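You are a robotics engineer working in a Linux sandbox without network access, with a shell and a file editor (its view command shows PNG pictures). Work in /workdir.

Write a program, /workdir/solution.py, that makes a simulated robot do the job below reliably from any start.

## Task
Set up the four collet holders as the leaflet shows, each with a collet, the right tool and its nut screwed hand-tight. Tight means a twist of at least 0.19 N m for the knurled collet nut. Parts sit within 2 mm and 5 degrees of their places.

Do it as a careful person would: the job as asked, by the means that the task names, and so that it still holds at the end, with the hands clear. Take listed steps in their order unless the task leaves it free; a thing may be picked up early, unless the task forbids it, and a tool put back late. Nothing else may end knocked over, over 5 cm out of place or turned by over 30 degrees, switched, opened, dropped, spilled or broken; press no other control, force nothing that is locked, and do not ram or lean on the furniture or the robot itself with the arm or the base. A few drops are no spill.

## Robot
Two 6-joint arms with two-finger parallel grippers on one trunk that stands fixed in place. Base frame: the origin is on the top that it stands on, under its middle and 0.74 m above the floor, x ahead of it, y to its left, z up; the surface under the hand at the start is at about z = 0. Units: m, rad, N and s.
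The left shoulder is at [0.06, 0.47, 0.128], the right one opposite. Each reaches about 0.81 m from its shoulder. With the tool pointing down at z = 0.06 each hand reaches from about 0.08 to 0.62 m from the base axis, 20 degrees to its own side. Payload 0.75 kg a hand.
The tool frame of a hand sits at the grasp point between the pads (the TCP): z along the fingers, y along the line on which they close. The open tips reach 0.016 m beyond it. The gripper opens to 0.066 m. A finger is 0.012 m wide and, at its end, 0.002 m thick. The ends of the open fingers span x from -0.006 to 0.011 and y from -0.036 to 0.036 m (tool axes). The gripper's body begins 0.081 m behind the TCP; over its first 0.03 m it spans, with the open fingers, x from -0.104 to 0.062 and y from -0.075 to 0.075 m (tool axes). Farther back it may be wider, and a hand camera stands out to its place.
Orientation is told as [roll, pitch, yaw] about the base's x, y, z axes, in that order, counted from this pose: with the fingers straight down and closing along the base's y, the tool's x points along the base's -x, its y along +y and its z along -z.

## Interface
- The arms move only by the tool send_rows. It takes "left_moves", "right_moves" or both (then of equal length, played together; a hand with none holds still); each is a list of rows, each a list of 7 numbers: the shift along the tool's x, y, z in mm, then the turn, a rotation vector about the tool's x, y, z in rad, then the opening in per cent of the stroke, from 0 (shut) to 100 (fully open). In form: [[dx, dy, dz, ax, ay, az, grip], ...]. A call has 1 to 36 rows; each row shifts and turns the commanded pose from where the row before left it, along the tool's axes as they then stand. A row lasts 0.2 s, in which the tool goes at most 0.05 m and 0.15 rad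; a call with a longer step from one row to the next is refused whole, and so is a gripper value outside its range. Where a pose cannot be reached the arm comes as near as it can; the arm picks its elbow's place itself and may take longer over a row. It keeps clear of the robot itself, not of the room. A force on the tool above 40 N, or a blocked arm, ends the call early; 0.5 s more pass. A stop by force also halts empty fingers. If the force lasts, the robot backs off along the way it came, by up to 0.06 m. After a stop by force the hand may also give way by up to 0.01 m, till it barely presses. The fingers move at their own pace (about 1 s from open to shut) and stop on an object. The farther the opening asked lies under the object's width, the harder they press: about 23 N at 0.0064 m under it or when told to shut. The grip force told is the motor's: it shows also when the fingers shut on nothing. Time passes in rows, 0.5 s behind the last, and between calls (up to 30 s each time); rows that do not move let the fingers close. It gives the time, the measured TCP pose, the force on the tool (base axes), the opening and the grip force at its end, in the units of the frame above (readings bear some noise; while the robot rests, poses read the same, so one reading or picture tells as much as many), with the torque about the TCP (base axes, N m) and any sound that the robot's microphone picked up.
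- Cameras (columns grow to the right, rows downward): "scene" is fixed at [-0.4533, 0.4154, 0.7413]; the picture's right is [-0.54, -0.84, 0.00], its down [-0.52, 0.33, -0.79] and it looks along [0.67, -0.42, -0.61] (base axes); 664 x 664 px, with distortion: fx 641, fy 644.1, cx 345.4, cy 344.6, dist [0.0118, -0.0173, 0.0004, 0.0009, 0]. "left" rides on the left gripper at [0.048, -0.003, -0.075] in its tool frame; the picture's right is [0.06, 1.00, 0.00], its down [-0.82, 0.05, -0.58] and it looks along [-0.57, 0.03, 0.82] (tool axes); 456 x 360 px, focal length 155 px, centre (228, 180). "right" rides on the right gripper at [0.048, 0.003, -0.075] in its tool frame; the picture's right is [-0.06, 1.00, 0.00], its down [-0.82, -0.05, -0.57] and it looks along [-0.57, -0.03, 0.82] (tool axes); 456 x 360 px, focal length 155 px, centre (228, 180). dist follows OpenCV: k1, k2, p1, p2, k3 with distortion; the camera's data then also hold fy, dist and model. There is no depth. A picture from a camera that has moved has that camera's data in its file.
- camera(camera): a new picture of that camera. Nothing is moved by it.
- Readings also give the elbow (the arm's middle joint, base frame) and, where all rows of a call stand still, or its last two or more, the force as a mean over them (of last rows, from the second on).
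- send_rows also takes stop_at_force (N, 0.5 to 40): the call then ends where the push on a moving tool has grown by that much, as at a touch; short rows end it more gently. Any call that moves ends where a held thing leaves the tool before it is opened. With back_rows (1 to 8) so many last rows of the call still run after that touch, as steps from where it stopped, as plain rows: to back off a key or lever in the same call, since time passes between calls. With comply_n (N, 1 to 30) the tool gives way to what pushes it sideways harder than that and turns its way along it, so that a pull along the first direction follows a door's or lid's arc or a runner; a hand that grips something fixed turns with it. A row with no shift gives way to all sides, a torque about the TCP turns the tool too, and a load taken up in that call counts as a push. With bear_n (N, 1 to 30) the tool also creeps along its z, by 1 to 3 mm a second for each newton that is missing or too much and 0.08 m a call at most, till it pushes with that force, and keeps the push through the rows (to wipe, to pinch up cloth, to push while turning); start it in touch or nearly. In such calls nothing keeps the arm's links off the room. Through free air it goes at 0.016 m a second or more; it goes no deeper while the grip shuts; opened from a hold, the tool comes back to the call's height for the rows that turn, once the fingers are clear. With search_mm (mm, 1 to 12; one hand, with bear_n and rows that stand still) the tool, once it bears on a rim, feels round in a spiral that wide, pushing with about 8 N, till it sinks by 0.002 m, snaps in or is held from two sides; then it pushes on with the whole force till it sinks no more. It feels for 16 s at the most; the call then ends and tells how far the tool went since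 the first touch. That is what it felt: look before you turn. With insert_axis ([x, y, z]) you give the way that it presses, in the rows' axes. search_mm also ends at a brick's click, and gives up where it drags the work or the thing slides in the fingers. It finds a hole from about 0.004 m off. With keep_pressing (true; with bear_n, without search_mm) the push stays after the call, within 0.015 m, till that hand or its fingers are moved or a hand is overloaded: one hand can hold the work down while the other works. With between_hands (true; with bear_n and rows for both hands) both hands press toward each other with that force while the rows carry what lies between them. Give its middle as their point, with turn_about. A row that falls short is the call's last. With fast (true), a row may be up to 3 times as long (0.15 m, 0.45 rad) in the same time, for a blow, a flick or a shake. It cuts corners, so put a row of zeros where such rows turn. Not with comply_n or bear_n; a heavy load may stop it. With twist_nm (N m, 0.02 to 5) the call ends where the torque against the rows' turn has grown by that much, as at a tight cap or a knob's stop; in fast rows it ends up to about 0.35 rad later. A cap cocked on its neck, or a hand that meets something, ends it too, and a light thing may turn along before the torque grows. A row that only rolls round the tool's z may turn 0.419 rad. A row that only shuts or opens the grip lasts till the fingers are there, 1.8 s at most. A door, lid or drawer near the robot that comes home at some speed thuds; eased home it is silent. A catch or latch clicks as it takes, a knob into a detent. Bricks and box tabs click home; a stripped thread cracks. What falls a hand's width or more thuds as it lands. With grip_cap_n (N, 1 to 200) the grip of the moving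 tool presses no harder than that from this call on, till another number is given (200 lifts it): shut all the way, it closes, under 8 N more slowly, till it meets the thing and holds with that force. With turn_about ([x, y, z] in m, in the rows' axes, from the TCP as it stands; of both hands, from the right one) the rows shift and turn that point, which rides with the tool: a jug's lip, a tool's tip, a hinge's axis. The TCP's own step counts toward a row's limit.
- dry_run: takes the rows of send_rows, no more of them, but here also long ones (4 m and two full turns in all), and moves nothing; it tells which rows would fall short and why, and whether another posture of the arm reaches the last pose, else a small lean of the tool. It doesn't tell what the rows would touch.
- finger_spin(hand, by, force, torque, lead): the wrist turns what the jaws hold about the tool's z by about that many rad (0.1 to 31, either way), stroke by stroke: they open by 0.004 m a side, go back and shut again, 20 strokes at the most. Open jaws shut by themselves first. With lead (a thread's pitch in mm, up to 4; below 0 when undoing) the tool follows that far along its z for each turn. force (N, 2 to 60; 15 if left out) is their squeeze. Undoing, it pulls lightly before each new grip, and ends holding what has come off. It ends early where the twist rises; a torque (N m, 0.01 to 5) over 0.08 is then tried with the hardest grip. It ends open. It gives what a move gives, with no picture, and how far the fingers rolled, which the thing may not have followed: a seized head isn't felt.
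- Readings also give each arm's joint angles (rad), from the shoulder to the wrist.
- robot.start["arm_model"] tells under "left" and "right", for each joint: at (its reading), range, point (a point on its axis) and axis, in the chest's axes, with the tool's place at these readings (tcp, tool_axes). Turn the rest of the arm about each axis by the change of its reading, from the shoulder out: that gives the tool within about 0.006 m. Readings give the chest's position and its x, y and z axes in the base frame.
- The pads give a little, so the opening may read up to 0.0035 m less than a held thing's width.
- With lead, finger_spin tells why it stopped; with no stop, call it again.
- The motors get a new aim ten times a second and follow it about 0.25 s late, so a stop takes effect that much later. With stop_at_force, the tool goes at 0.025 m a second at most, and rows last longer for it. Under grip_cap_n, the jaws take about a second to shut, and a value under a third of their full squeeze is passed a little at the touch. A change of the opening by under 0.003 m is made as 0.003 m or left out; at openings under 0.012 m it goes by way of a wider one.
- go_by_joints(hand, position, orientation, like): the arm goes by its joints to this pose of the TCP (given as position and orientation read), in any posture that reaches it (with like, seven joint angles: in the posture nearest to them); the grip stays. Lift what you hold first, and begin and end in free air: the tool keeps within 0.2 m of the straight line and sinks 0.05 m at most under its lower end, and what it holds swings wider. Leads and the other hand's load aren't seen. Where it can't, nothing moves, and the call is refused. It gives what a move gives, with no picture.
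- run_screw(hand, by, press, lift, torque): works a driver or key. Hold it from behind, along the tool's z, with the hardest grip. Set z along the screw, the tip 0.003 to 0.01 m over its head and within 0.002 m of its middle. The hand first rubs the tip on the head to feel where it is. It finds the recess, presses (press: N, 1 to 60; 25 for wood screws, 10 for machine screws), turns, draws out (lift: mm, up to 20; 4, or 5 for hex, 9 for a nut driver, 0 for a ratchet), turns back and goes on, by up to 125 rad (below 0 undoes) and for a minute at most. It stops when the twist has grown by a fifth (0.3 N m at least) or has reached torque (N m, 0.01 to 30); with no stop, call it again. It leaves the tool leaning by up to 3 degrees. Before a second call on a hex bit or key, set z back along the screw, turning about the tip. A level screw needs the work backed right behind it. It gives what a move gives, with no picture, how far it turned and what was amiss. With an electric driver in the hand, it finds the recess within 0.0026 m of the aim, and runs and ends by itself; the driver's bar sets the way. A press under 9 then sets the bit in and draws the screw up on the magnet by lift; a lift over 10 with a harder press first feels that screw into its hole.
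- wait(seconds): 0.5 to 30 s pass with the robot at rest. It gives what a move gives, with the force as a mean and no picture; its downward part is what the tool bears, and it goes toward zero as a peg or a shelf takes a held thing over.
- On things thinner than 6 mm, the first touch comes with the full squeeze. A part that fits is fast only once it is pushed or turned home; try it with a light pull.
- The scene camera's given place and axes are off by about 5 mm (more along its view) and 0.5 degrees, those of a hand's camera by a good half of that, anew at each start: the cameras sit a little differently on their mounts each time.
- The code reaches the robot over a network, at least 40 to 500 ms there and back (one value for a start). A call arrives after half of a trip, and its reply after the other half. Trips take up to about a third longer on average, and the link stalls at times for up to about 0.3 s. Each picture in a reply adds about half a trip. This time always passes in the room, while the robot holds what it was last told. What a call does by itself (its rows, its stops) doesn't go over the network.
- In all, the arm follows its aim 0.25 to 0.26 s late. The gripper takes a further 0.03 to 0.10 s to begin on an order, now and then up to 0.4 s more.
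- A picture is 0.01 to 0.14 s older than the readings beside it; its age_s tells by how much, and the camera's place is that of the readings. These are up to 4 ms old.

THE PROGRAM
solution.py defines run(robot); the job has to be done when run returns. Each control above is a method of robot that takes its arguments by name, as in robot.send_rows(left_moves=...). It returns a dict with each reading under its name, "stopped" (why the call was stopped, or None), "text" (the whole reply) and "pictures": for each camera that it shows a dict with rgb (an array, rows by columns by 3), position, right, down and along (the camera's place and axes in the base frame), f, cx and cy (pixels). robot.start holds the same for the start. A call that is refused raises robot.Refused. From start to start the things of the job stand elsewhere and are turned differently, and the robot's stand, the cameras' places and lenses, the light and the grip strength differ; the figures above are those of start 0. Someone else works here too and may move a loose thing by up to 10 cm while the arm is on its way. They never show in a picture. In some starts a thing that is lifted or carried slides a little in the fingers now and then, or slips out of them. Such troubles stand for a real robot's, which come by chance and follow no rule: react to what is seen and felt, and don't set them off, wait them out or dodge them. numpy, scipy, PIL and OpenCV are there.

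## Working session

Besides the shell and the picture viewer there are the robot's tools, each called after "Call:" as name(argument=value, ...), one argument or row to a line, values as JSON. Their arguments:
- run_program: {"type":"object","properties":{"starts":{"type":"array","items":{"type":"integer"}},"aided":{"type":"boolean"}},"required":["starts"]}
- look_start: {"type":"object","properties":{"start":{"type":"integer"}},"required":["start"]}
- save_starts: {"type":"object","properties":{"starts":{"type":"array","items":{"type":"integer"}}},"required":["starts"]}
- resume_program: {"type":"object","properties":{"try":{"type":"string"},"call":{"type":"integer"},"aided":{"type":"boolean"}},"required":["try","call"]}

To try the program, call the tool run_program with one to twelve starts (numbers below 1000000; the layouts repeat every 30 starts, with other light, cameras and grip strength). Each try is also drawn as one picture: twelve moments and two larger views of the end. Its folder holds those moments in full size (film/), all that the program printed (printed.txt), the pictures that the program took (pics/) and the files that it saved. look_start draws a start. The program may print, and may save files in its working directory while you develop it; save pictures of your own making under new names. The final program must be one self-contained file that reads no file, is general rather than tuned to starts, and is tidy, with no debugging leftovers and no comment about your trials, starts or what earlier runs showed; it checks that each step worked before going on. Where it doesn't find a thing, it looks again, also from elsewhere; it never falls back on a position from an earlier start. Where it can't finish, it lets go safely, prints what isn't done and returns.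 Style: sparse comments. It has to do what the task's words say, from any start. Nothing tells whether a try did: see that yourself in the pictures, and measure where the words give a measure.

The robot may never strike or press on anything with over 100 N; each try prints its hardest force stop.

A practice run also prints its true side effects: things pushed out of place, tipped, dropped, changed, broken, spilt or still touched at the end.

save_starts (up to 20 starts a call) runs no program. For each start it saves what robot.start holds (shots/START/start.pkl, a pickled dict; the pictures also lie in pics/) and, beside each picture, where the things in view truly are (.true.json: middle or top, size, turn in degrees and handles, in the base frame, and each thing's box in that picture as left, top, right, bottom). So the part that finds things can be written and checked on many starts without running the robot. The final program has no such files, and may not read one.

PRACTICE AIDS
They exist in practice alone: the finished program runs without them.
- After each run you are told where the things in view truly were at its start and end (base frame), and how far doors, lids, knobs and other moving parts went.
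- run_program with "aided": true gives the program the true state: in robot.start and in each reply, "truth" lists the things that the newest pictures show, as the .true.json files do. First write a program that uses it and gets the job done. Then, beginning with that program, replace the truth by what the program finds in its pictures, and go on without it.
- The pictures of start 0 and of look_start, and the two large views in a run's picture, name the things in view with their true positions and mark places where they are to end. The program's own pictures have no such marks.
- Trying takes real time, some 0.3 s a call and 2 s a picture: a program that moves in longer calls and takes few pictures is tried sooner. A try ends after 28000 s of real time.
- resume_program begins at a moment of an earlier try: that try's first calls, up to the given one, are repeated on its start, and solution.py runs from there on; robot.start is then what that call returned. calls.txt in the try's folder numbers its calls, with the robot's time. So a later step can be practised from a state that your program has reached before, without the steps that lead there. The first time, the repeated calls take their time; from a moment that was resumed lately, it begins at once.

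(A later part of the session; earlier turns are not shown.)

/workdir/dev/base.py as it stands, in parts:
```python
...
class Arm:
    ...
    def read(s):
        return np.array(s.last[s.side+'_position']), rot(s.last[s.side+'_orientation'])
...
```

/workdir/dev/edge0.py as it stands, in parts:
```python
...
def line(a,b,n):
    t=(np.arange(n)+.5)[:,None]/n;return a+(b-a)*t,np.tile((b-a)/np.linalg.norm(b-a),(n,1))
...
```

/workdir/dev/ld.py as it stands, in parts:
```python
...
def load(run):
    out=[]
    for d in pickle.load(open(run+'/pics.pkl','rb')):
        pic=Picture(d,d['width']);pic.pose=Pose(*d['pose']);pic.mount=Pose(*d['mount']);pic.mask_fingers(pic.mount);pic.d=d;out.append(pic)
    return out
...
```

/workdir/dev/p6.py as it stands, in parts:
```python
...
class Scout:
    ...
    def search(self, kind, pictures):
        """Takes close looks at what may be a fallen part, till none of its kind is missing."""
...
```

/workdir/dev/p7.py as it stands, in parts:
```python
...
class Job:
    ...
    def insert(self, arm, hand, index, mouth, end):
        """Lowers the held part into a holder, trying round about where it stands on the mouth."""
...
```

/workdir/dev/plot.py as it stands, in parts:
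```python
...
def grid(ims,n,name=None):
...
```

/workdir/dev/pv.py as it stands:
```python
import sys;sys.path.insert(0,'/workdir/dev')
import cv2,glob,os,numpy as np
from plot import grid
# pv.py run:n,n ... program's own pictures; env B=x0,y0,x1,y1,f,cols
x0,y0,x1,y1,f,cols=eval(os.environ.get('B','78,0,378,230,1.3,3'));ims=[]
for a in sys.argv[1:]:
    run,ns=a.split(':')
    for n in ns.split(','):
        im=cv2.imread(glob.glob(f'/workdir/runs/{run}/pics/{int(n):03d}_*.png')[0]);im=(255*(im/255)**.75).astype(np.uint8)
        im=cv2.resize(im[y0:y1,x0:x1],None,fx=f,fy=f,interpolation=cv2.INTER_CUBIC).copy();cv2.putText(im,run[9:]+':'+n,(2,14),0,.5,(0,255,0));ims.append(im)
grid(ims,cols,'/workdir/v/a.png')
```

View /workdir/runs/024_start554/film.png

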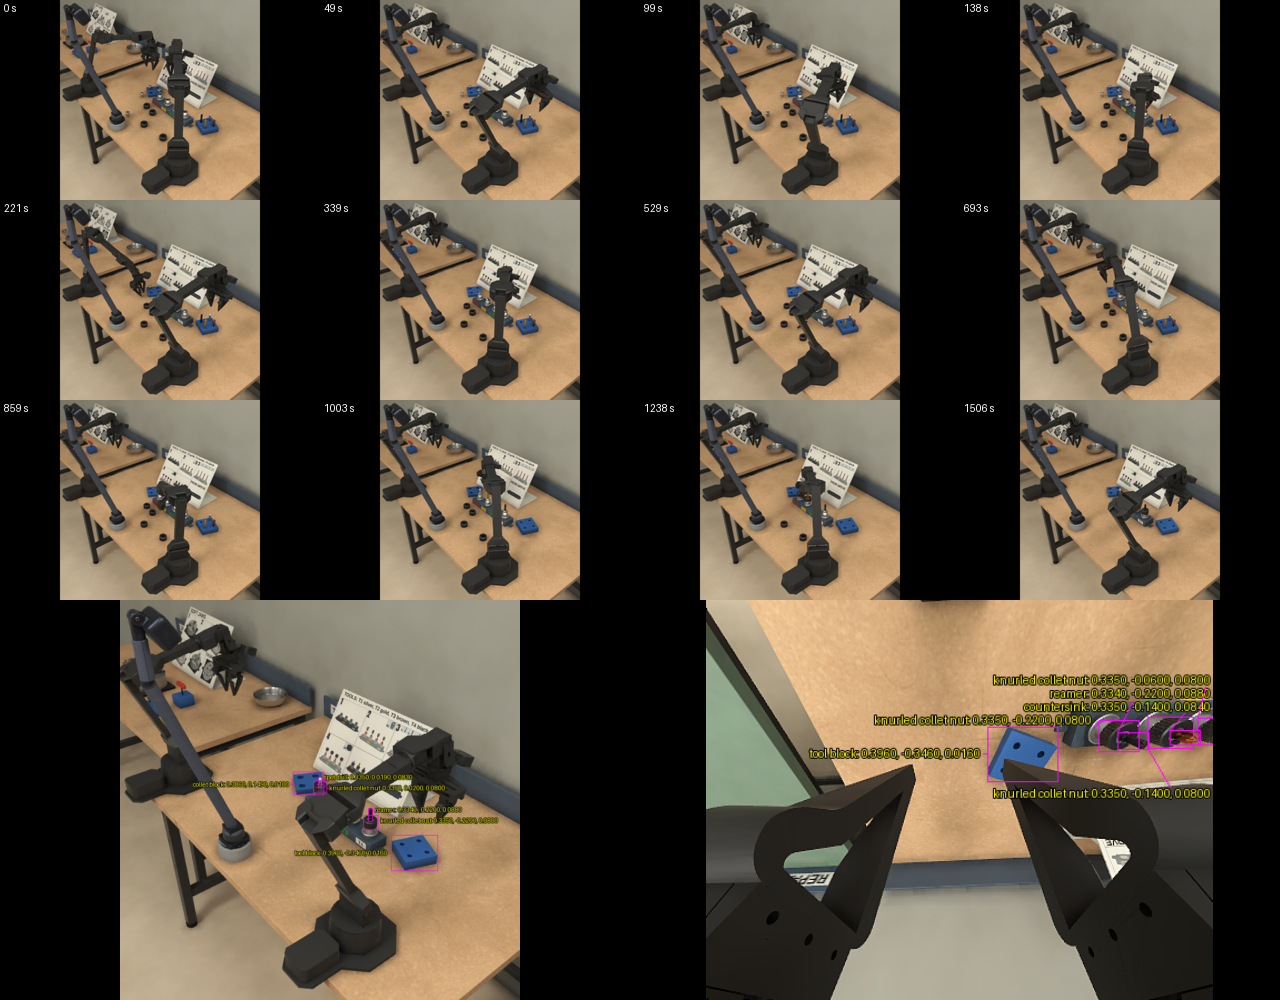

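```bash
cd /workdir
for r in 024_start554 024_start366; do echo $r; awk '{d=$2-p; p=$2; printf "%s:%s%.1f ", $1, ($4=="send_rows"?"":$4"/"), d}' runs/$r/calls.txt | tr ' ' '\n' | tail -75 | tr '\n' ' '; echo; done; cat dev/an12.py; sed -n 1,60p dev/dbg.py
```

```text
024_start554
1161:3.9 1162:camera/0.2 1163:2.1 1164:0.9 1165:0.9 1166:camera/0.2 1167:1.5 1168:0.9 1169:0.9 1170:0.9 1171:0.9 1172:0.9 1173:1.1 1174:0.9 1175:0.9 1176:0.9 1177:1.1 1178:1.8 1179:1.1 1180:1.1 1181:1.1 1182:0.9 1183:2.5 1184:0.9 1185:0.8 1186:1.9 1187:1.7 1188:1.6 1189:1.8 1190:1.0 1191:3.5 1192:0.9 1193:1.8 1194:1.8 1195:1.7 1196:1.7 1197:1.1 1198:3.5 1199:0.9 1200:0.9 1201:1.6 1202:1.7 1203:1.8 1204:1.7 1205:1.1 1206:3.5 1207:0.9 1208:1.0 1209:1.6 1210:1.2 1211:0.9 1212:0.9 1213:0.9 1214:0.9 1215:0.9 1216:0.9 1217:1.5 1218:1.6 1219:0.9 1220:0.9 1221:1.5 1222:1.2 1223:1.1 1224:0.8 1225:2.4 1226:0.8 1227:1.0 1228:1.5 1229:2.0 1230:1.5 1231:1.4 1232:0.9 1233:1.1 1234:dry_run/0.2 1235:4.7 
024_start366
714:1.8 715:0.8 716:0.8 717:0.7 718:camera/0.1 719:1.5 720:0.7 721:0.8 722:0.8 723:0.8 724:0.7 725:0.8 726:0.8 727:0.7 728:0.8 729:0.8 730:0.8 731:0.7 732:0.8 733:1.0 734:0.8 735:1.5 736:1.0 737:0.9 738:1.0 739:0.8 740:2.5 741:1.7 742:1.6 743:1.6 744:1.5 745:1.0 746:3.6 747:0.7 748:1.7 749:1.7 750:1.5 751:1.6 752:1.0 753:3.4 754:1.4 755:1.6 756:1.6 757:1.6 758:0.9 759:3.4 760:0.8 761:1.1 762:1.0 763:0.8 764:0.7 765:0.8 766:0.8 767:1.4 768:0.9 769:1.0 770:0.8 771:1.8 772:0.7 773:0.8 774:0.8 775:0.7 776:0.8 777:1.5 778:2.0 779:1.0 780:1.5 781:0.7 782:0.8 783:1.4 784:0.8 785:1.0 786:camera/0.0 787:dry_run/0.8 788:6.7 
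import sys,re,numpy as np
for run in sys.argv[1:]:
    t=open(run+'/log.txt').read();o=[]
    for seg in t.split('TIGHT turned')[:-1]:
        seg=seg[seg.rindex('FEELS nut'):] if 'FEELS nut' in seg else seg
        tw=[(float(w),float(x)) for w,x in re.findall(r' w (\S+) \S+ +tw (\S+)',seg)]
        g=[x for w,x in tw if w<.045 and w>.035]
        free=g[1:10];o.append('%.2f..%.2f>%s'%(min(free),max(free),','.join('%.2f'%x for x in g[-5:]).replace('0.','.')))
    print(run[9:],' | '.join(o).replace('0.','.'))
RUN = globals().get('run')
import pickle, json, time as _time
np.set_printoptions(suppress=True, precision=2, linewidth=220)
LOGF = open('log.txt', 'w')
PICS = []; MOVES = []
CTX = {}
def log(*a):
    print(*a, file=LOGF); LOGF.flush()
def draw(pic, outs, f=2):
    im = cv2.resize(np.clip(pic.colour*[200,160,115],0,255)[...,::-1].astype(np.uint8)*1, None, fx=f, fy=f, interpolation=cv2.INTER_CUBIC)
    for o, fr in outs:
        uv, n = pic.trace(o, fr)
        for (a, b), k in zip(uv, o[:, 6]):
            if k > 0 and abs(a) < 2000 and abs(b) < 2000:
                cv2.circle(im, (int(((a+.5)*f-.5)*16), int(((b+.5)*f-.5)*16)), 12, (0, 0, 255), -1, cv2.LINE_AA, 4)
    return im
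def trace(tag, pic, fit):
    log('  fit', tag, 'pic', CTX.get('n'), 'score %.2f seen %d' % (fit.score, fit.seen), 'x', fit.x*1000, 'sd', fit.spread()*1000)
    pic.__dict__.setdefault('outs', []).append(fit.model(fit.x))
    cv2.imwrite('f%03d.jpg' % CTX.get('n', 0), draw(pic, pic.outs)[:480], [cv2.IMWRITE_JPEG_QUALITY, 88])
class Spy:
    def __init__(s, robot):
        s.r = robot; s.start = robot.start; s.Refused = robot.Refused; s.truth = robot.start.get('truth'); s.n = 0; CTX['robot'] = s
    def __getattr__(s, name):
        def call(**kw):
            r = getattr(s.r, name)(**kw); s.n += 1
            if r.get('truth'): s.truth = r['truth']
            if name == 'camera': CTX['n'] = s.n; s.data = r['pictures'][kw['camera']]
            elif name != 'dry_run':
                side = kw.get('hand') or ('left' if 'left_moves' in kw else 'right')
                opts = {k: v for k, v in kw.items() if 'moves' not in k}
                log('  #%d' % s.n, name, side[0], len(kw.get(side+'_moves', [])), opts or '', 't', r['time_s'], 'p', np.array(r[side+'_position'])*1000, 'F', r[side+'_ft_force'], 'w', r[side+'_gripper_width'], r[side+'_grasp_force'], r['stopped'] or '', 'tw', r[side+'_wrist_torque'][2], {k: v for k, v in r.items() if not k.startswith(('left', 'right', 'chest', 'text', 'pictures', 'truth', 'time_s', 'stopped'))} or '')
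            return r
        return call
def truths(name):
    return [t for t in CTX['robot'].truth if name in t['name'] and (name == t['name'] or 'block' not in t['name'])]
def keep(arm, pic, tag='', **kw):
    PICS.append(dict(tag=tag, n=CTX['n'], side=arm.side, rgb=CTX['robot'].data['rgb'], f=pic.f, cx=pic.centre[0]+.5, cy=pic.centre[1]+.5, width=pic.width, pose=(pic.pose.p, pic.pose.R), mount=(arm.mount.p, arm.mount.R), rack=arm.calibration.x[:3].copy(), truth=CTX['robot'].truth, held=arm.part and (arm.part.kind.name, arm.held.p, arm.held.R), **kw))
def dump(): pickle.dump(PICS, open('pics.pkl', 'wb')); pickle.dump(MOVES, open('moves.pkl', 'wb'))
def say(tag, job, what):
    if not CTX['robot'].truth: return
    kind, pose = (what.part.kind, what.pose @ what.held) if isinstance(what, Arm) else (what.kind, what.pose)
    name = {'collet': 'collet', 'nut': 'knurled collet nut'}.get(kind.name, kind.name.split(' ', 1)[-1])
    T = truths(name); x = getattr(job, 'bench', job).calibration.x; mid = pose.out(kind.height/2*UP)
    off = level([.1855 + .05*round((x[0]-.1855)/.05) - x[0], .05*round(x[1]/.05) - x[1]])
    if not T: return log('TRUTH', tag, name, 'not shown')
    t = min(T, key=lambda t: norm(np.array(t['centre']) - mid))
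    log('TRUTH', tag, name, 'centre-mine', (np.array(t['centre']) - off - mid)*1000, 'tilt', t['tilt'], 'mine %.0f' % (np.arccos(pose.R[2, 2].clip(-1, 1))/DEG), 'at', t['centre'])
def run(robot):
    robot = Spy(robot); t0 = _time.process_time()
    try:
        (globals().get('experiment') or RUN)(robot)
    except Exception:
        import traceback; log(traceback.format_exc()); print(traceback.format_exc().splitlines()[-1])
    finally:
        log('END cpu %.0f' % (_time.process_time() - t0)); dump()
```

```bash
cd /workdir && grep -n "DEV" dev/p3.py dev/p7.py | cut -c1-200; ls runs | tail -60 | tr '\n' ' '; df -h /workdir | tail -1
```

```text
dev/p3.py:1:from p2 import *  #DEV
dev/p3.py:133:        MOVES.append((self.side, self.aim, self.q, [aim], np.array(reply[self.side + "_joint angles"])[JOINTS], CTX["robot"].n, reply[self.side + "_ft_force"], self.opening))  #DEV
dev/p3.py:195:            log("   lower z %.1f push %.1f" % (z * 1000, push * 1000), "off", -self.miss(over(z))[:2] * 1000, "tilt", self.miss(over(z))[3:5] / DEG)  #DEV
dev/p3.py:234:        log("held", (self.gripped.p - planned.p) * 1000, "y %.1f" % (seen.out(at * UP)[1] * 1000), "w", self.width)  #DEV
dev/p3.py:250:            log("HOLD", kind.name, "%.1f" % (slide * 1000), "score %.2f" % score.max())  #DEV
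dev/p3.py:258:            log("HOLD nut %.1f" % (1000 * (self.slide + fit.x[0])), "score %.2f" % fit.score)  #DEV
dev/p3.py:260:            log("SLID", kind.name, "%.1f" % (slide * 1000))  #DEV
dev/p3.py:275:        keep(self, picture)  #DEV
dev/p3.py:294:        trace("rack", picture, fit)  #DEV
dev/p7.py:1:from p6 import *  #DEV
dev/p7.py:26:            say("hold", self, arm)  #DEV
dev/p7.py:46:                log("FLOOR %.1f" % (part.frame.p[2] * 1000))  #DEV
dev/p7.py:53:            say("located %d" % there if rise else "located" if spread < 2 * MM else "near", self, part)  #DEV
dev/p7.py:83:        say("gripped", self, arm)  #DEV
dev/p7.py:86:        say("lifted", self, arm)  #DEV
dev/p7.py:103:            say("over", self, arm)  #DEV
dev/p7.py:108:                kind = arm.part.kind; self.sight(arm); aside = np.zeros(3); e = arm.miss(over(z)); ax = np.array([cross(UP, hand.R[:, 1]), level(hand.R[:, 1])])  #DEV
dev/p7.py:109:                log("ERR", kind.name, arm.side, "lean %.0f" % (np.arccos(-hand.R[2, 2]) / DEG), ax @ e[:3] * 1000, "tilt", ax @ e[3:] / DEG, "z %.1f" % (z * 1000))  #DEV
dev/p7.py:111:            log("BLOCKED at", z)  #DEV
dev/p7.py:129:        say("SEATED", self, Part(kind, bench.seat(index, kind)))  #DEV
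dev/p7.py:135:        log("FEELS", kind.name, arm.width)  #DEV
dev/p7.py:211:                log("TROUBLE", kind.name, index, trouble)  #DEV
dev/p7.py:217:                        log("FELL IN")  #DEV
dev/p7.py:239:                    log("PEAK", peaks[-1])  #DEV
dev/p7.py:244:                log("STROKE turned %.1f" % turned, "twist", arm.twist, "snug", snug)  #DEV
dev/p7.py:248:        log("TIGHT turned %.1f" % turned, "peaks", peaks)  #DEV
dev/p7.py:250:        say("tight", self, Part(NUT, self.bench.seat(index, NUT)))  #DEV
dev/p7.py:263:            log("TROUBLE tighten", index, trouble)  #DEV
dev/p7.py:277:                    log("GAVE UP", index, trouble)  #DEV
019_start16 019_start18 019_start19 019_start2 019_start24 019_start28 019_start29 019_start3 019_start5 019_start6 019_start8 020_start1 020_start21 020_start23 020_start24 020_start26 020_start4 020_start46 020_start5 020_start54 020_start6 020_start7 020_start9 021_start6 022_start23 022_start30 022_start40 022_start42 022_start43 022_start44 022_start45 022_start47 022_start52 022_start55 022_start57 022_start6 023_start110 023_start121 023_start132 023_start143 023_start154 023_start165 023_start176 023_start187 023_start198 023_start209 023_start234 023_start245 024_start300 024_start302 024_start333 024_start366 024_start398 024_start429 024_start460 024_start491 024_start523 024_start554 024_start586 024_start617 /dev/vda        252G  9.0G   73G  12% /
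```

```bash
cd /workdir && cat > dev/an13.py <<'E'
import sys,re,glob,pickle,numpy as np
np.set_printoptions(suppress=True,precision=0,linewidth=200)
for run in sys.argv[1:]:
    t=open(run+'/log.txt').read();M={m[5]:m for m in pickle.load(open(run+'/moves.pkl','rb'))}
    out=[]
    for seg in t.split('TIGHT turned')[:-1]:
        seg=seg[seg.rindex('FEELS nut'):] if 'FEELS nut' in seg else seg
        rows=re.findall(r'#(\d+) send_rows (\w) (\d+).* F (\[.*?\]) w (\S+) (\S+) +tw (\S+)',seg)
        first=next((r for r in rows if float(r[6])>.22 and float(r[4])<.045),None)
        if first:
            m=M[int(first[0])];lag=(m[3][0]-m[4])*1000
            turned=re.findall(r'STROKE turned (\S+)',seg)[-1]
            out.append('%s turned %s tw %s gf %s lag %s F %s'%(first[1],turned,first[6],first[5],lag,first[3]))
    print(run[5:]);print('\n'.join('   '+o for o in out))
E
timeout 200 python3 dev/an13.py runs/022_start* | cut -c1-150
```

```text
022_start23
   l turned 18.7 tw 0.3 gf 32.4 lag [  3.  -8.  -2.   6.   6. -32.] F [4.2, -4.3, -0.4]
   l turned 19.5 tw 0.4 gf 32.3 lag [  1.   0.  -5.   7.  -6. -47.] F [-5.6, 6.1, 0.3]
   l turned 19.1 tw 0.38 gf 32.5 lag [ -4.  -0.   4.   6. -26. -43.] F [-12.1, 19.3, 0.7]
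   r turned 19.9 tw 0.4 gf 32.7 lag [-5.  6. -8.  3. -1. 42.] F [-4.4, -5.6, -0.1]
022_start30
   l turned 18.7 tw 0.31 gf 32.6 lag [  4.  -4.   6.   7.  -0. -32.] F [2.9, -3.3, -0.7]
   l turned 18.7 tw 0.27 gf 31.7 lag [ -1. -19.   9.   9.   2. -35.] F [4.6, -6.2, -3.2]
   l turned 18.7 tw 0.31 gf 32.9 lag [ -4.  -8.   6.   8.  -3. -28.] F [-0.2, -0.2, 0.5]
   r turned 20.3 tw 0.48 gf 31.5 lag [  3. -20.  -1.  18.  -6.  50.] F [1.6, 0.9, 0.9]
022_start40
   l turned 19.1 tw 0.33 gf 32.9 lag [  1.   1.   8.  -4.  -6. -44.] F [-0.9, 1.1, -0.8]
   r turned 18.7 tw 0.31 gf 32.3 lag [  0.   1. -15.   6.  21.  37.] F [1.2, 3.8, 0.3]
   r turned 19.1 tw 0.32 gf 32.8 lag [ -1.   5. -12.   8.  12.  40.] F [1.9, 0.3, 1.6]
   r turned 19.9 tw 0.34 gf 29.0 lag [-4.  5. -9.  2. 12. 34.] F [0.7, 0.0, 0.4]
022_start42
   l turned 18.7 tw 0.33 gf 33.1 lag [  2.   5.  -4.   4.   9. -43.] F [1.4, -4.8, 0.2]
   r turned 19.1 tw 0.31 gf 32.2 lag [-7. -0.  3.  4.  1. 32.] F [2.4, 6.9, 0.2]
   r turned 19.9 tw 0.35 gf 32.0 lag [ -4.   4.  -2.   3. -12.  51.] F [-1.4, -2.5, -0.5]
   r turned 19.1 tw 0.35 gf 32.7 lag [ -5.  19.   5.   2. -11.  44.] F [1.4, -0.4, 2.7]
022_start43
   l turned 18.7 tw 0.24 gf 31.8 lag [  1.  -3.   5.   2.   5. -35.] F [2.1, -2.0, 0.0]
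   l turned 18.7 tw 0.3 gf 31.2 lag [  1.  -1.  13.   2.   7. -33.] F [3.0, -6.4, 1.1]
   r turned 19.9 tw 0.37 gf 30.7 lag [-6. -6.  5.  3. -6. 45.] F [1.4, 1.4, 0.5]
   r turned 18.7 tw 0.41 gf 30.9 lag [-6.  2.  1.  0. -6. 46.] F [0.0, -0.4, 2.0]
022_start44
   l turned 19.9 tw 0.33 gf 31.7 lag [  4. -18.   9.  -2.   1. -41.] F [0.2, 2.9, -0.5]
   r turned 19.1 tw 0.32 gf 32.1 lag [ -2. -20.   9.  -0.  -7.  34.] F [4.4, 7.1, -0.1]
   r turned 18.7 tw 0.27 gf 32.4 lag [ 10. -15.  37.   4. -30.  88.] F [3.4, 3.0, 4.7]
   r turned 18.7 tw 0.26 gf 31.2 lag [ 10. -28.  47.  -1. -25.  86.] F [5.2, 4.2, -1.3]
022_start45
   l turned 19.1 tw 0.37 gf 32.3 lag [  2.  -1.   1.   1.  -9. -44.] F [-4.2, 5.3, 1.1]
   r turned 29.9 tw 0.33 gf 32.9 lag [  5. -11.  28.   5. -11.  41.] F [0.1, -1.1, 0.0]
   r turned 19.9 tw 0.35 gf 29.6 lag [  7. -12.  19.   4. -19.  49.] F [-0.1, -1.5, -0.1]
   r turned 18.7 tw 0.35 gf 32.9 lag [ 3. -1. 19.  3. -7. 42.] F [5.7, 4.7, -0.1]
022_start47
   l turned 19.9 tw 0.43 gf 24.0 lag [ -1.   3.  -4.   6.  -3. -53.] F [-3.8, 3.2, 1.6]
   r turned 24.7 tw 0.4 gf 23.7 lag [  3. -15.  -7.   5.   5.  42.] F [2.1, 2.3, -1.5]
   r turned 19.9 tw 0.25 gf 24.0 lag [ 2. 11. -2.  4. -9. 29.] F [0.3, -0.3, 4.6]
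   r turned 19.9 tw 0.27 gf 23.9 lag [ -4.  18.   1.  -1. -14.  22.] F [-1.4, -1.8, 7.4]
022_start52
   l turned 19.1 tw 0.35 gf 33.0 lag [  1.   2. -15.   5.   7. -34.] F [0.2, -1.1, 0.3]
   r turned 18.7 tw 0.3 gf 32.8 lag [-2.  1. 10. 10. -6. 38.] F [0.9, -1.2, -0.5]
   r turned 24.7 tw 0.78 gf 33.5 lag [  0. -12.   4.  13.  -9.  83.] F [3.0, 1.2, -0.4]
   r turned 18.7 tw 0.23 gf 30.5 lag [  5.  -8.   1.   9. -13.  25.] F [1.9, 0.2, 0.0]
022_start55
   l turned 18.7 tw 0.25 gf 28.7 lag [  3.  -1.   1.   1.   9. -32.] F [2.0, -2.6, -1.5]
   r turned 18.7 tw 0.25 gf 28.7 lag [ -4. -18.   1.   3.   1.  38.] F [-2.6, -4.9, -0.8]
   r turned 18.7 tw 0.3 gf 28.5 lag [  2. -15.   5.   3.   8.  35.] F [3.9, 4.0, -0.3]
   r turned 19.1 tw 0.33 gf 28.7 lag [-6. -3. -1. -3. -3. 46.] F [-2.8, -4.3, -0.9]
022_start57
   l turned 18.7 tw 0.29 gf 22.9 lag [  5. -19.   4.   2.  -7. -30.] F [-0.1, 0.0, 0.0]
   l turned 19.9 tw 0.4 gf 23.3 lag [  7. -16.   1.   4.  -1. -45.] F [-0.4, 0.9, -0.7]
   r turned 19.1 tw 0.28 gf 23.3 lag [-3. -5.  7.  3. -1. 33.] F [2.3, 1.6, 0.0]
   r turned 18.7 tw 0.27 gf 22.8 lag [ -1.  11.   9.   1. -18.  32.] F [2.0, 0.3, 6.1]
022_start6
   l turned 19.1 tw 0.38 gf 30.1 lag [  4. -16.  -5.  12.  -5. -46.] F [-1.1, 0.9, -3.7]
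   l turned 19.1 tw 0.45 gf 33.1 lag [  2. -14.   0.  11.  -2. -63.] F [1.3, -4.1, -0.3]
   r turned 18.7 tw 0.31 gf 33.1 lag [ -0.   5. -14.  11.  -6.  30.] F [-1.5, -9.5, 0.2]
   r turned 19.1 tw 0.63 gf 32.8 lag [ 3. 11. -0. 12. -2. 69.] F [1.3, -4.6, 2.4]
```

```bash
cd /workdir && cat > dev/an14.py <<'E'
import sys,pickle,numpy as np
import matplotlib;matplotlib.use('Agg');import matplotlib.pyplot as P
runs=sys.argv[1:];f,ax=P.subplots(len(runs),2,figsize=(16,2.6*len(runs)),squeeze=False)
for r,run in enumerate(runs):
    M=pickle.load(open(run+'/moves.pkl','rb'))
    for c,side in enumerate(('left','right')):
        m=[x for x in M if x[0]==side];n=[x[5] for x in m];lag=np.array([x[3][0]-x[4] for x in m])*1000
        ax[r,c].plot(n,lag,'.',ms=3);ax[r,c].set_title(run[5:]+' '+side,fontsize=8);ax[r,c].grid()
ax[0,0].legend('123456');P.tight_layout();P.savefig('v/a.png',dpi=80)
E
python3 -c "import matplotlib" 2>&1; timeout 100 python3 dev/an14.py runs/022_start44 runs/022_start45 runs/022_start52 runs/022_start6 2>&1 | tail -1
```

```text
Traceback (most recent call last):
  File "<string>", line 1, in <module>
    import matplotlib
ModuleNotFoundError: No module named 'matplotlib'
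ModuleNotFoundError: No module named 'matplotlib'
```

```bash
cd /workdir && cat dev/plot.py; cat > dev/an14.py <<'E'
import sys,pickle,numpy as np,cv2
sys.path.insert(0,'dev')
from plot import grid
C=[(255,0,0),(0,160,0),(0,0,255),(200,200,0),(200,0,200),(0,0,0)];ims=[]
for run in sys.argv[1:]:
    M=pickle.load(open(run+'/moves.pkl','rb'));N=M[-1][5]
    for side in ('left','right'):
        im=np.full((240,700,3),255,np.uint8)
        for v in (-100,-50,0,50,100): cv2.line(im,(0,120-v),(700,120-v),(210,210,210))
        for x in M:
            if x[0]==side:
                for j,l in enumerate((x[3][0]-x[4])*1000): cv2.circle(im,(int(x[5]/N*695),int(120-np.clip(l,-118,118))),1,C[j],-1)
        cv2.putText(im,run[5:]+' '+side+' n=%d'%N,(3,14),0,.45,0);ims.append(im)
grid(ims,2,'v/a.png')
E
timeout 100 python3 dev/an14.py runs/022_start44 runs/022_start45 runs/022_start52 runs/022_start6 2>&1 | tail -1
```

```text
import numpy as np, cv2
COL=[(200,0,0),(0,0,220),(0,150,0),(0,140,255),(160,0,160),(120,120,0),(0,0,0),(128,128,128)]
def panel(series,title='',w=600,h=300,lines=True):
    im=np.full((h,w,3),255,np.uint8)
    S=[(np.arange(len(s)),np.array(s,float)) if not isinstance(s,tuple) else (np.array(s[0],float),np.array(s[1],float)) for s in series]
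    X=np.concatenate([s[0] for s in S]);Y=np.concatenate([s[1] for s in S])
    x0,x1,y0,y1=np.nanmin(X),np.nanmax(X)+1e-9,np.nanmin(Y),np.nanmax(Y)+1e-9
    f=lambda x,y:(int(50+(x-x0)/(x1-x0)*(w-60)),int(h-20-(y-y0)/(y1-y0)*(h-40)))
    for y in np.linspace(y0,y1,5):
        cv2.line(im,f(x0,y),f(x1,y),(225,225,225));cv2.putText(im,'%.3g'%y,(2,f(x0,y)[1]+4),0,.4,(0,0,0))
    for x in np.linspace(x0,x1,5): cv2.putText(im,'%.3g'%x,(f(x,y0)[0]-15,h-4),0,.4,(0,0,0))
    if y0<0<y1: cv2.line(im,f(x0,0),f(x1,0),(150,150,150))
    for i,(x,y) in enumerate(S):
        P=[f(a,b) for a,b in zip(x,y) if np.isfinite(b)]
        for p in P: cv2.circle(im,p,2,COL[i%8],-1)
        if lines: cv2.polylines(im,[np.array(P)],False,COL[i%8],1)
    cv2.putText(im,title,(60,14),0,.5,(0,0,0));return im
def grid(ims,n,name=None):
    ims=list(ims)
    H=max(i.shape[0] for i in ims);W=max(i.shape[1] for i in ims)
    ims=[cv2.copyMakeBorder(i if i.ndim==3 else cv2.cvtColor(i,cv2.COLOR_GRAY2BGR),0,H-i.shape[0],0,W-i.shape[1],0) for i in ims]
    while len(ims)%n: ims.append(ims[0]*0)
    g=np.vstack([np.hstack(ims[i:i+n]) for i in range(0,len(ims),n)])
    if name: cv2.imwrite(name,g)
    return g
```

View /workdir/v/a.png

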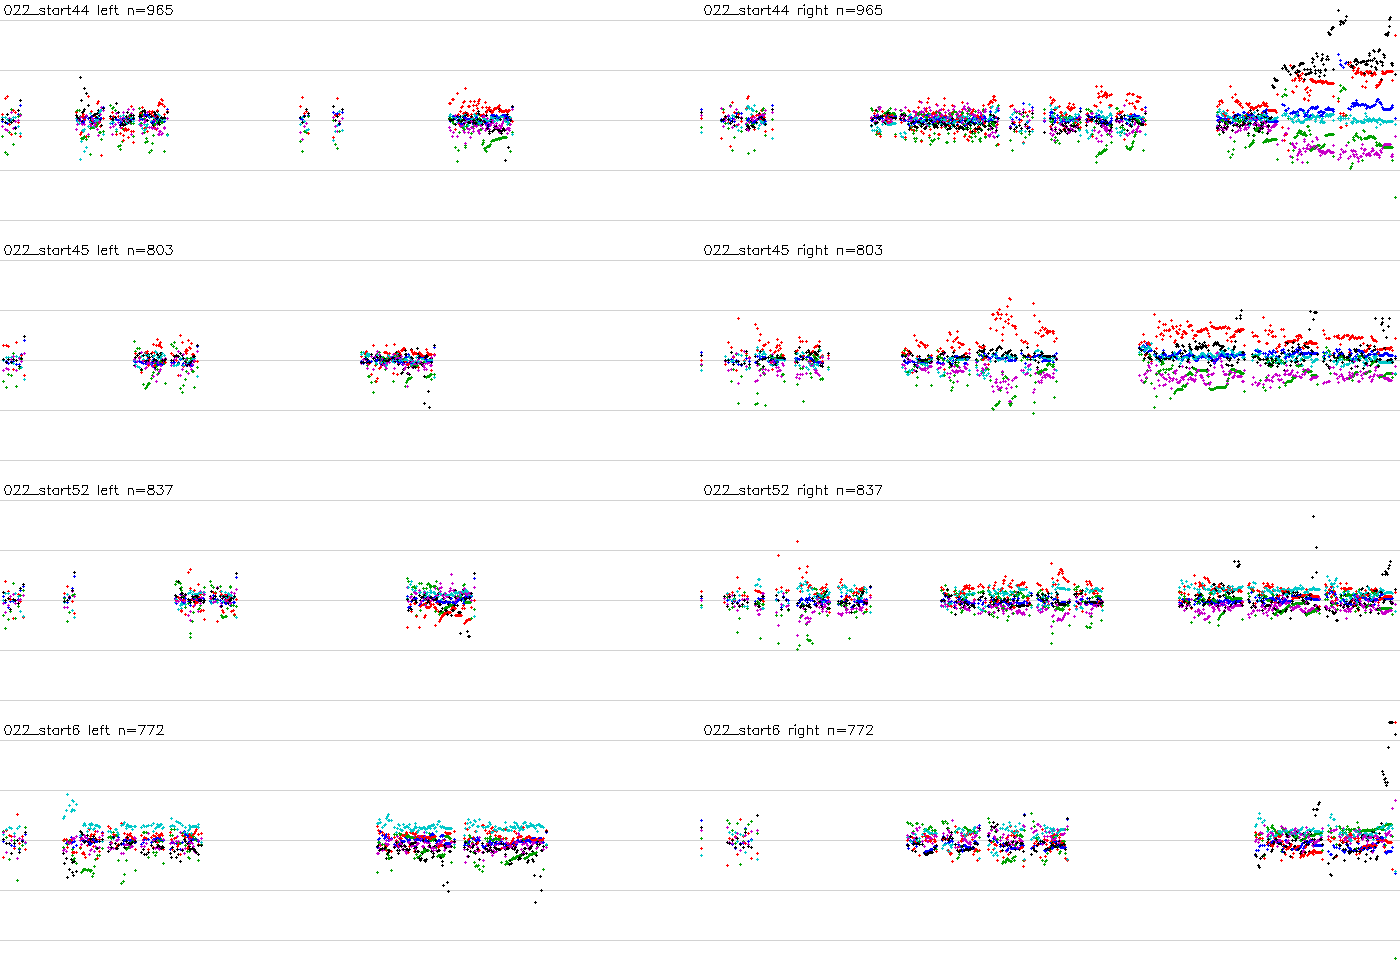

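```bash
cd /workdir && cat > dev/an15.py <<'E'
import sys,re,pickle,numpy as np
np.set_printoptions(suppress=True,precision=0,linewidth=200)
run,a,b=sys.argv[1],int(sys.argv[2]),int(sys.argv[3])
t=open(run+'/log.txt').read();M={m[5]:m for m in pickle.load(open(run+'/moves.pkl','rb'))}
for n in range(a,b):
    if n in M:
        m=M[n];l=re.search(r'#%d send_rows (\w) (\d+).* F (\[.*?\]) w (\S+) (\S+) (.*)tw (\S+)(.*)'%n,t)
        print(n,l[2],'cmd',(m[3][0]-m[1])*1000,'lag',(m[3][0]-m[4])*1000,'q6 %.2f'%m[4][5],'F',l[3],'w',l[4],'tw',l[7],l[6],l[8])
E
python3 dev/an15.py runs/022_start6 750 773; echo; python3 dev/an15.py runs/022_start44 788 812
```

```text
750 1 cmd [0. 0. 0. 0. 0. 0.] lag [-8. 10. -6.  7.  4. -6.] q6 2.86 F [1.0, 2.5, 1.8] w 0.0522 tw 0.01    
751 14 cmd [    0.     0.    -0.    -1.     0. -5659.] lag [ -5.  10.  -6.   6.   1. -19.] q6 -2.79 F [0.5, 1.2, -0.1] w 0.0522 tw -0.04    
752 1 cmd [  6.   2.  12.  12. -10.  -6.] lag [ -3.  12.   1.  11.   3. -18.] q6 -2.79 F [1.4, 0.7, 1.9] w 0.0522 tw 0.03    
753 1 cmd [0. 0. 0. 0. 0. 0.] lag [  1.  12.  -1.  13.   3. -16.] q6 -2.80 F [1.5, -0.3, 5.2] w 0.0403 tw -0.02    
754 2 cmd [  0.   0.   0.  -0.  -0. 517.] lag [ 1. 12. -1. 12.  1. -2.] q6 -2.29 F [1.2, -0.7, 4.7] w 0.0403 tw 0.02    
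755 1 cmd [  0.   0.   0.  -0.  -0. 400.] lag [ 1. 12. -1. 12.  1.  6.] q6 -1.90 F [-0.1, -5.5, 2.7] w 0.0403 tw 0.05    
756 1 cmd [  0.   0.   0.  -0.  -0. 400.] lag [ 3. 12. -1. 12.  0.  2.] q6 -1.50 F [-0.5, -5.1, 3.4] w 0.0403 tw 0.03    
757 1 cmd [ -0.   0.   0.   0.  -0. 400.] lag [ 3. 11. -0. 12. -2. 17.] q6 -1.11 F [0.3, -4.3, 3.4] w 0.0403 tw 0.17    
758 1 cmd [ -0.   0.   0.   0.  -0. 400.] lag [ 3. 11. -0. 12. -2. 69.] q6 -0.76 F [1.3, -4.6, 2.4] w 0.0403 tw 0.63    
759 1 cmd [0. 0. 0. 0. 0. 0.] lag [ 1. 11. -0. 14. -7. 66.] q6 -0.76 F [-1.9, -4.1, -1.1] w 0.0522 tw 0.0    
760 1 cmd [  0. -19.  -7.   3.  -6.  -1.] lag [-4. -8. -7. 13. -1. 61.] q6 -0.76 F [1.3, 4.1, -2.6] w 0.0522 tw 0.02    
761 1 cmd [ -7.  -9.  -4. -10.  10.   1.] lag [-11.  -5. -11.   3.   9.  62.] q6 -0.76 F [1.6, 3.7, -3.9] w 0.0522 tw -0.06    
762 1 cmd [-2. 18. 15. -6. -8.  0.] lag [-12.  15.  -1.   9.   7.  57.] q6 -0.75 F [0.5, 2.2, 3.5] w 0.0522 tw 0.02    
763 1 cmd [-1. 10.  3. 12. -0. -7.] lag [-13.  16.  -0.  17.   4.  54.] q6 -0.76 F [-0.8, -1.2, 1.7] w 0.0522 tw 0.03    
764 1 cmd [0. 0. 0. 0. 0. 0.] lag [-11.  16.  -2.  12.   6.  57.] q6 -0.76 F [1.4, 4.5, 8.6] w 0.0403 tw 0.04    
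765 1 cmd [-0.  0. -0.  0.  0. 35.] lag [-11.  16.  -2.  12.   6.  92.] q6 -0.76 F [2.0, 3.7, 8.1] w 0.0403 tw 0.27    
766 1 cmd [-0.  0. -0.  0.  0. 35.] lag [-11.  16.  -2.  14.   8. 125.] q6 -0.76 F [1.5, 2.7, 7.8] w 0.0403 tw 0.6    
767 1 cmd [0. 0. 0. 0. 0. 0.] lag [-11.  16.  -2.  15.   4. 125.] q6 -0.76 F [-2.1, -3.1, -0.5] w 0.0522 tw -0.01    
768 1 cmd [0. 0. 0. 0. 0. 0.] lag [-11.  16.  -2.  15.   4. 125.] q6 -0.76 F [-1.0, -2.7, -1.1] w 0.0522 tw 0.04    
769 2 cmd [  0. -55. -56.   0.  83.  -0.] lag [ -7.   3. -30.  12.  31. 132.] q6 -0.76 F [-0.4, 0.2, -5.4] w 0.0522 tw 0.0    
772 30 cmd [-1244.  -500.   -42.     0.   562.   745.] lag [ -33. -150.  117.  -32.   40.  106.] q6 0.01 F [6.4, 0.7, 3.4] w 0.0522 tw 0.02    

788 14 cmd [    0.    -0.     0.    -1.     0. -5659.] lag [  3. -20.  13.   2.  -6. -14.] q6 -2.79 F [4.1, 5.9, -0.1] w 0.0521 tw -0.01    
789 1 cmd [ -6.  -2.  -4. -11.  -8.   1.] lag [ -2. -22.   9.  -0. -12.  -7.] q6 -2.79 F [-1.3, -0.6, -3.7] w 0.0521 tw -0.02    
790 1 cmd [0. 0. 0. 0. 0. 0.] lag [ -2. -21.   9.   2. -10.  -6.] q6 -2.79 F [2.4, 5.1, 0.0] w 0.0406 tw -0.03    
791 2 cmd [  0.   0.   0.  -0.  -0. 546.] lag [ -2. -21.   9.   2. -10.   1.] q6 -2.25 F [1.6, 3.0, 0.3] w 0.0406 tw 0.03    
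792 1 cmd [  0.   0.  -0.  -0.   0. 400.] lag [ -2. -20.   9.  -1. -10.   1.] q6 -1.85 F [2.9, 5.2, -0.4] w 0.0406 tw 0.03    
793 1 cmd [  0.   0.  -0.  -0.   0. 400.] lag [ -2. -20.   9.  -1.  -8.   1.] q6 -1.45 F [2.3, 2.3, -0.4] w 0.0406 tw 0.03    
794 1 cmd [ -0.   0.  -0.   0.   0. 400.] lag [ -2. -20.   9.  -0.  -8.   2.] q6 -1.06 F [0.3, 0.7, -0.5] w 0.0406 tw 0.04    
795 1 cmd [ -0.   0.  -0.   0.   0. 400.] lag [ -2. -20.   9.  -0.  -7.  34.] q6 -0.69 F [4.4, 7.1, -0.1] w 0.0403 tw 0.32    
796 1 cmd [0. 0. 0. 0. 0. 0.] lag [ -2. -20.   9.  -0.  -7.  32.] q6 -0.69 F [1.2, 3.1, 0.9] w 0.0524 tw 0.02    
797 1 cmd [0. 0. 0. 0. 0. 0.] lag [ -2. -20.   9.   2.  -7.  32.] q6 -0.69 F [1.1, 3.2, 0.0] w 0.0406 tw -0.04    
798 1 cmd [-0.  0. -0.  0.  0. 35.] lag [ -2. -20.   9.   2.  -5.  41.] q6 -0.66 F [2.6, 3.9, -2.0] w 0.0406 tw 0.34    
799 1 cmd [-0.  0. -0.  0.  0. 35.] lag [ -2. -19.   9.   2.  -5.  39.] q6 -0.62 F [0.5, -0.6, -7.0] w 0.0406 tw 0.42    
800 1 cmd [0. 0. 0. 0. 0. 0.] lag [ -2. -19.   7.   2.  -5.  39.] q6 -0.62 F [1.9, 2.0, 2.1] w 0.0524 tw 0.01    
801 1 cmd [0. 0. 0. 0. 0. 0.] lag [ -2. -19.   7.   2.  -5.  39.] q6 -0.62 F [1.3, 2.0, 1.1] w 0.0524 tw -0.03    
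802 2 cmd [  0. -20. -59.   1.  76.  -2.] lag [ -2. -39.  25.   3. -25.  40.] q6 -0.62 F [-0.1, 0.1, -4.9] w 0.0524 tw -0.01    
809 17 cmd [ 428. -343.  683.   16. -333.  677.] lag [ 15.  23.  -8.   4. -20.  51.] q6 0.04 F [0.2, 0.9, 4.0] w 0.0585 tw -0.02    
811 4 cmd [  5.  98. -10.  -6. -91.   8.] lag [ 14.  25. -21.   7. -15.  55.] q6 0.04 F [0.6, -3.3, 1.5] w 0.0585 tw -0.03    
```

```bash
cd /workdir; grep camera runs/024_start554/calls.txt | awk '{printf "%s(%d) ", $1, $2}' | cut -c1-2400; echo; cat dev/an11.py; python3 dev/an11.py runs/022_start* runs/020_start* 2>&1 | tail -30
```

```text
5(7) 8(12) 11(17) 14(24) 17(30) 20(35) 23(38) 26(42) 31(54) 34(60) 37(65) 40(73) 43(79) 46(84) 49(87) 52(91) 55(104) 58(108) 65(116) 68(119) 70(121) 77(127) 79(129) 82(134) 84(136) 99(151) 114(166) 116(168) 118(169) 122(173) 124(175) 127(180) 130(182) 149(200) 162(217) 164(219) 166(220) 168(222) 170(224) 173(229) 177(233) 192(248) 199(253) 201(255) 204(257) 208(261) 210(263) 213(267) 215(269) 228(282) 237(294) 241(298) 244(301) 252(308) 254(310) 257(314) 259(316) 272(328) 283(338) 293(347) 302(354) 313(364) 323(373) 332(380) 365(423) 368(428) 371(431) 374(435) 379(448) 382(453) 385(456) 388(460) 391(469) 394(473) 397(478) 400(483) 403(487) 406(492) 411(502) 414(507) 417(511) 420(516) 427(536) 440(549) 442(551) 446(562) 448(564) 457(572) 467(581) 480(592) 488(599) 497(607) 504(614) 511(620) 542(662) 545(667) 548(670) 551(674) 556(687) 559(692) 562(696) 565(699) 568(708) 571(712) 574(718) 577(722) 580(726) 583(731) 588(742) 591(746) 594(750) 597(755) 604(774) 631(792) 633(794) 636(800) 638(802) 646(809) 655(817) 664(825) 671(831) 679(838) 695(853) 726(886) 728(888) 730(889) 735(894) 737(896) 740(901) 742(903) 767(931) 770(934) 773(937) 779(942) 781(944) 784(950) 788(954) 813(979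) 817(983) 820(986) 822(987) 824(989) 827(994) 829(996) 857(1031) 859(1033) 861(1035) 869(1043) 871(1045) 874(1050) 877(1053) 960(1154) 970(1175) 972(1177) 974(1178) 982(1186) 984(1188) 987(1196) 989(1198) 1055(1282) 1062(1288) 1064(1290) 1066(1291) 1073(1298) 1075(1300) 1078(1305) 1080(1307) 1142(1386) 1149(1392) 1152(1395) 1154(1397) 1157(1400) 1159(1402) 1162(1406) 1166(1410) 

import sys,re,glob
for run in sys.argv[1:]:
    cur=None;seq=[]
    for l in open(run+'/log.txt'):
        if l.startswith('PLAN'):
            cur=' '.join(re.match(r'PLAN (.*?) (\d) (\w+) posture (\d) stop \S+ lean (\S+)',l).groups());seq=[];hold=''
        if l.startswith('HOLD'): hold=re.search(r'(\S+) score',l).group(1)
        if l.startswith('TRUTH over'):
            m=re.search(r'\[(.*?)\] tilt (\d+)',l)
            if m: v=[float(x) for x in m.group(1).split()];seq.append('(%.1f,%.1f t%s h%s)'%(v[0],v[1],m.group(2),hold))
        if l.startswith('BLOCKED'): seq.append('B')
        if l.startswith(('ERR','TROUBLE')) and 'B' in seq: print(run[5:],cur,' '.join(seq),l[:3]);seq=[]
022_start23 nut 3 right 0 -10 (0.9,0.4 t1 h0.6) B (0.1,0.4 t1 h0.7) ERR
022_start44 brown countersink 2 right 0 -0 (-0.4,0.8 t2 h0.2) B (-1.1,0.7 t3 h-0.2) B (-1.8,1.0 t2 h-0.8) B (-2.6,-0.8 t5 h-1.8) B (-2.4,-0.6 t5 h-1.8) B (-3.0,-0.6 t8 h-3.3) B (-4.9,-0.7 t11 h-4.0) B (-4.5,-0.2 t11 h-4.0) B TRO
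022_start44 nut 0 left 0 -0 (0.3,-0.2 t0 h0.1) B (1.1,0.1 t1 h0.3) ERR
022_start45 silver spot drill 0 right 0 10 (1.1,-0.8 t1 h0.0) B (0.9,-0.2 t1 h0.2) ERR
022_start47 gold twist drill 1 right 0 -0 (-0.6,-0.2 t2 h0.5) B (-1.3,-0.8 t2 h1.0) B (-1.0,-0.5 t2 h0.8) ERR
022_start52 brown countersink 2 right 0 -0 (0.7,0.1 t1 h0.2) B (0.6,-1.1 t3 h0.2) B (1.4,-1.2 t3 h-0.2) B (0.9,-1.4 t3 h-0.5) ERR
022_start55 brown countersink 2 right 0 -0 (0.6,-0.1 t2 h0.5) B (0.1,-0.5 t1 h0.2) B (-0.3,-0.7 t1 h0.0) ERR
020_start21 black reamer 3 right 0 -0 (-0.0,-0.1 t1 h0.8) B (-0.6,-0.7 t1 h0.0) ERR
020_start23 brown countersink 2 right 0 10 (-0.7,0.3 t1 h0.2) B (-1.0,0.9 t2 h-0.5) ERR
020_start23 silver spot drill 0 left 0 30 (0.2,-0.2 t0 h0.2) B (0.2,-0.0 t1 h0.0) B (-0.3,-0.2 t1 h0.0) ERR
020_start23 gold twist drill 1 right 0 30 (-0.8,0.5 t0 h0.2) B (-0.1,-0.3 t1 h0.8) ERR
020_start46 brown countersink 2 right 0 10 (0.8,-0.1 t2 h0.2) B (0.5,-0.8 t2 h0.5) B (0.8,-0.9 t2 h0.0) ERR
020_start54 gold twist drill 1 right 0 -0 (1.2,-1.5 t0 h0.0) B (0.4,-0.5 t0 h-0.5) B (0.2,-1.0 t1 h-0.5) ERR
020_start6 silver spot drill 0 right 0 20 (1.8,-0.1 t1 h0.0) B (0.2,-1.0 t0 h0.0) ERR
```

```bash
cd /workdir && B='148,40,308,220,1.6,5' python3 dev/pv.py 024_start554:254,257,259,272,283,293,302,313,323,332,442,446,448,457,467,480,488,497,504,511,633,636,638,646,655,664,671,679 && python3 -c "
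import cv2;print(cv2.imread('/workdir/v/a.png').shape)"
```

```text
Traceback (most recent call last):
  File "/workdir/dev/pv.py", line 9, in <module>
    im=cv2.imread(glob.glob(f'/workdir/runs/{run}/pics/{int(n):03d}_*.png')[0]);im=(255*(im/255)**.75).astype(np.uint8)
                  ~~~~~~~~~~~~~~~~~~~~~~~~~~~~~~~~~~~~~~~~~~~~~~~~~~~~~~~~~^^^
IndexError: list index out of range
```

View /workdir/v/a.png

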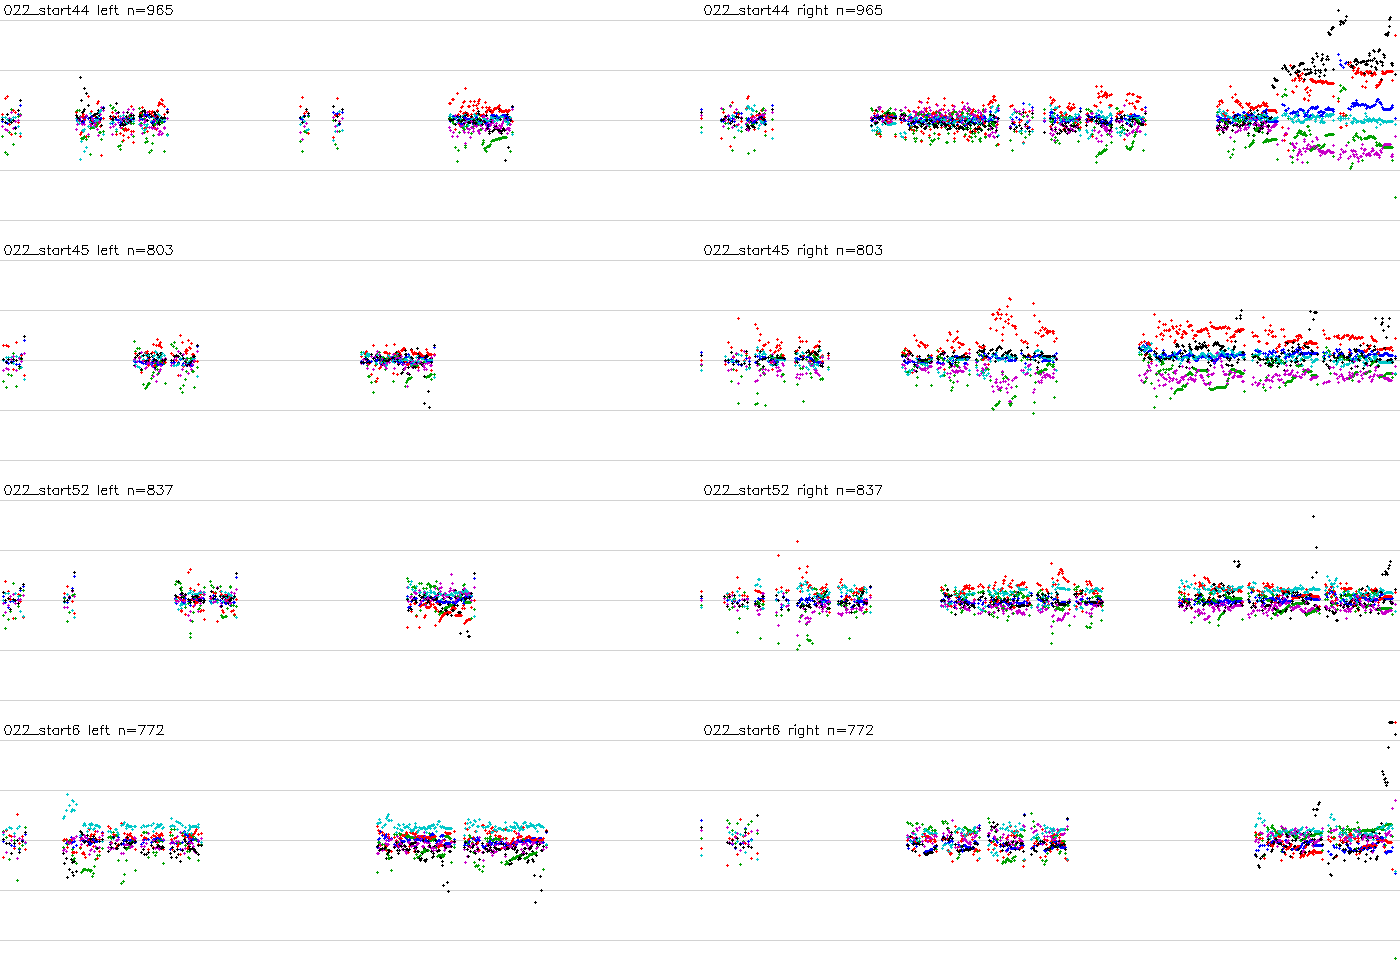

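```bash
cd /workdir && ls runs/024_start554/pics | grep png | tr '\n' ' ' | sed 's/.png//g; s/_left/l/g; s/_right/r/g'
```

```text
000l 000r 000_scene 006l 010l 013l 018l 022l 026l 029l 033l 040r 044r 047r 052r 056r 060r 063r 067r 071r 075r 084r 087r 089r 097r 099r 1020l 1031r 1033r 1035r 103r 1043r 1045r 1048r 1050r 105r 1117r 1124r 1126r 1128r 1135r 1137r 1141r 1143r 1206r 1213r 1216r 1218r 1221r 1223r 1226r 122r 1230r 139l 141l 143l 147l 150l 153l 156l 177l 191l 193l 196l 198l 200l 203l 208l 224l 231l 233l 236l 241l 243l 246l 248l 262l 272r 276r 279r 288r 290r 293r 295r 309r 320r 331r 340r 352r 362r 372r 407l 410l 413l 416l 422r 425r 428r 431r 434r 438r 441r 444r 447r 450r 456l 459l 462l 465l 473r 486r 488r 493r 495r 504r 514r 528r 536r 545r 552r 559r 592l 595l 598l 601l 606r 610r 613r 616r 619r 622r 625r 628r 631r 635r 640l 643l 646l 649l 657r 684r 686r 689r 691r 699r 709r 718r 725r 733r 749r 781r 783r 785r 790r 792r 795r 797r 823r 826r 829r 835r 837r 840r 845r 870r 874r 877r 879r 881r 884r 886r 915l 917l 919l 927l 929l 932l 935l 
```

```bash
cd /workdir && B='158,50,298,210,1.7,6' python3 dev/pv.py 024_start554:288,290,293,295,309,320,331,340,352,362,372,486,488,493,495,504,514,528,536,545,552,559,686,689,691,699,709,718,725,733 && python3 -c "
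import cv2;print(cv2.imread('/workdir/v/a.png').shape)"
```

```text
(1360, 1428, 3)
```

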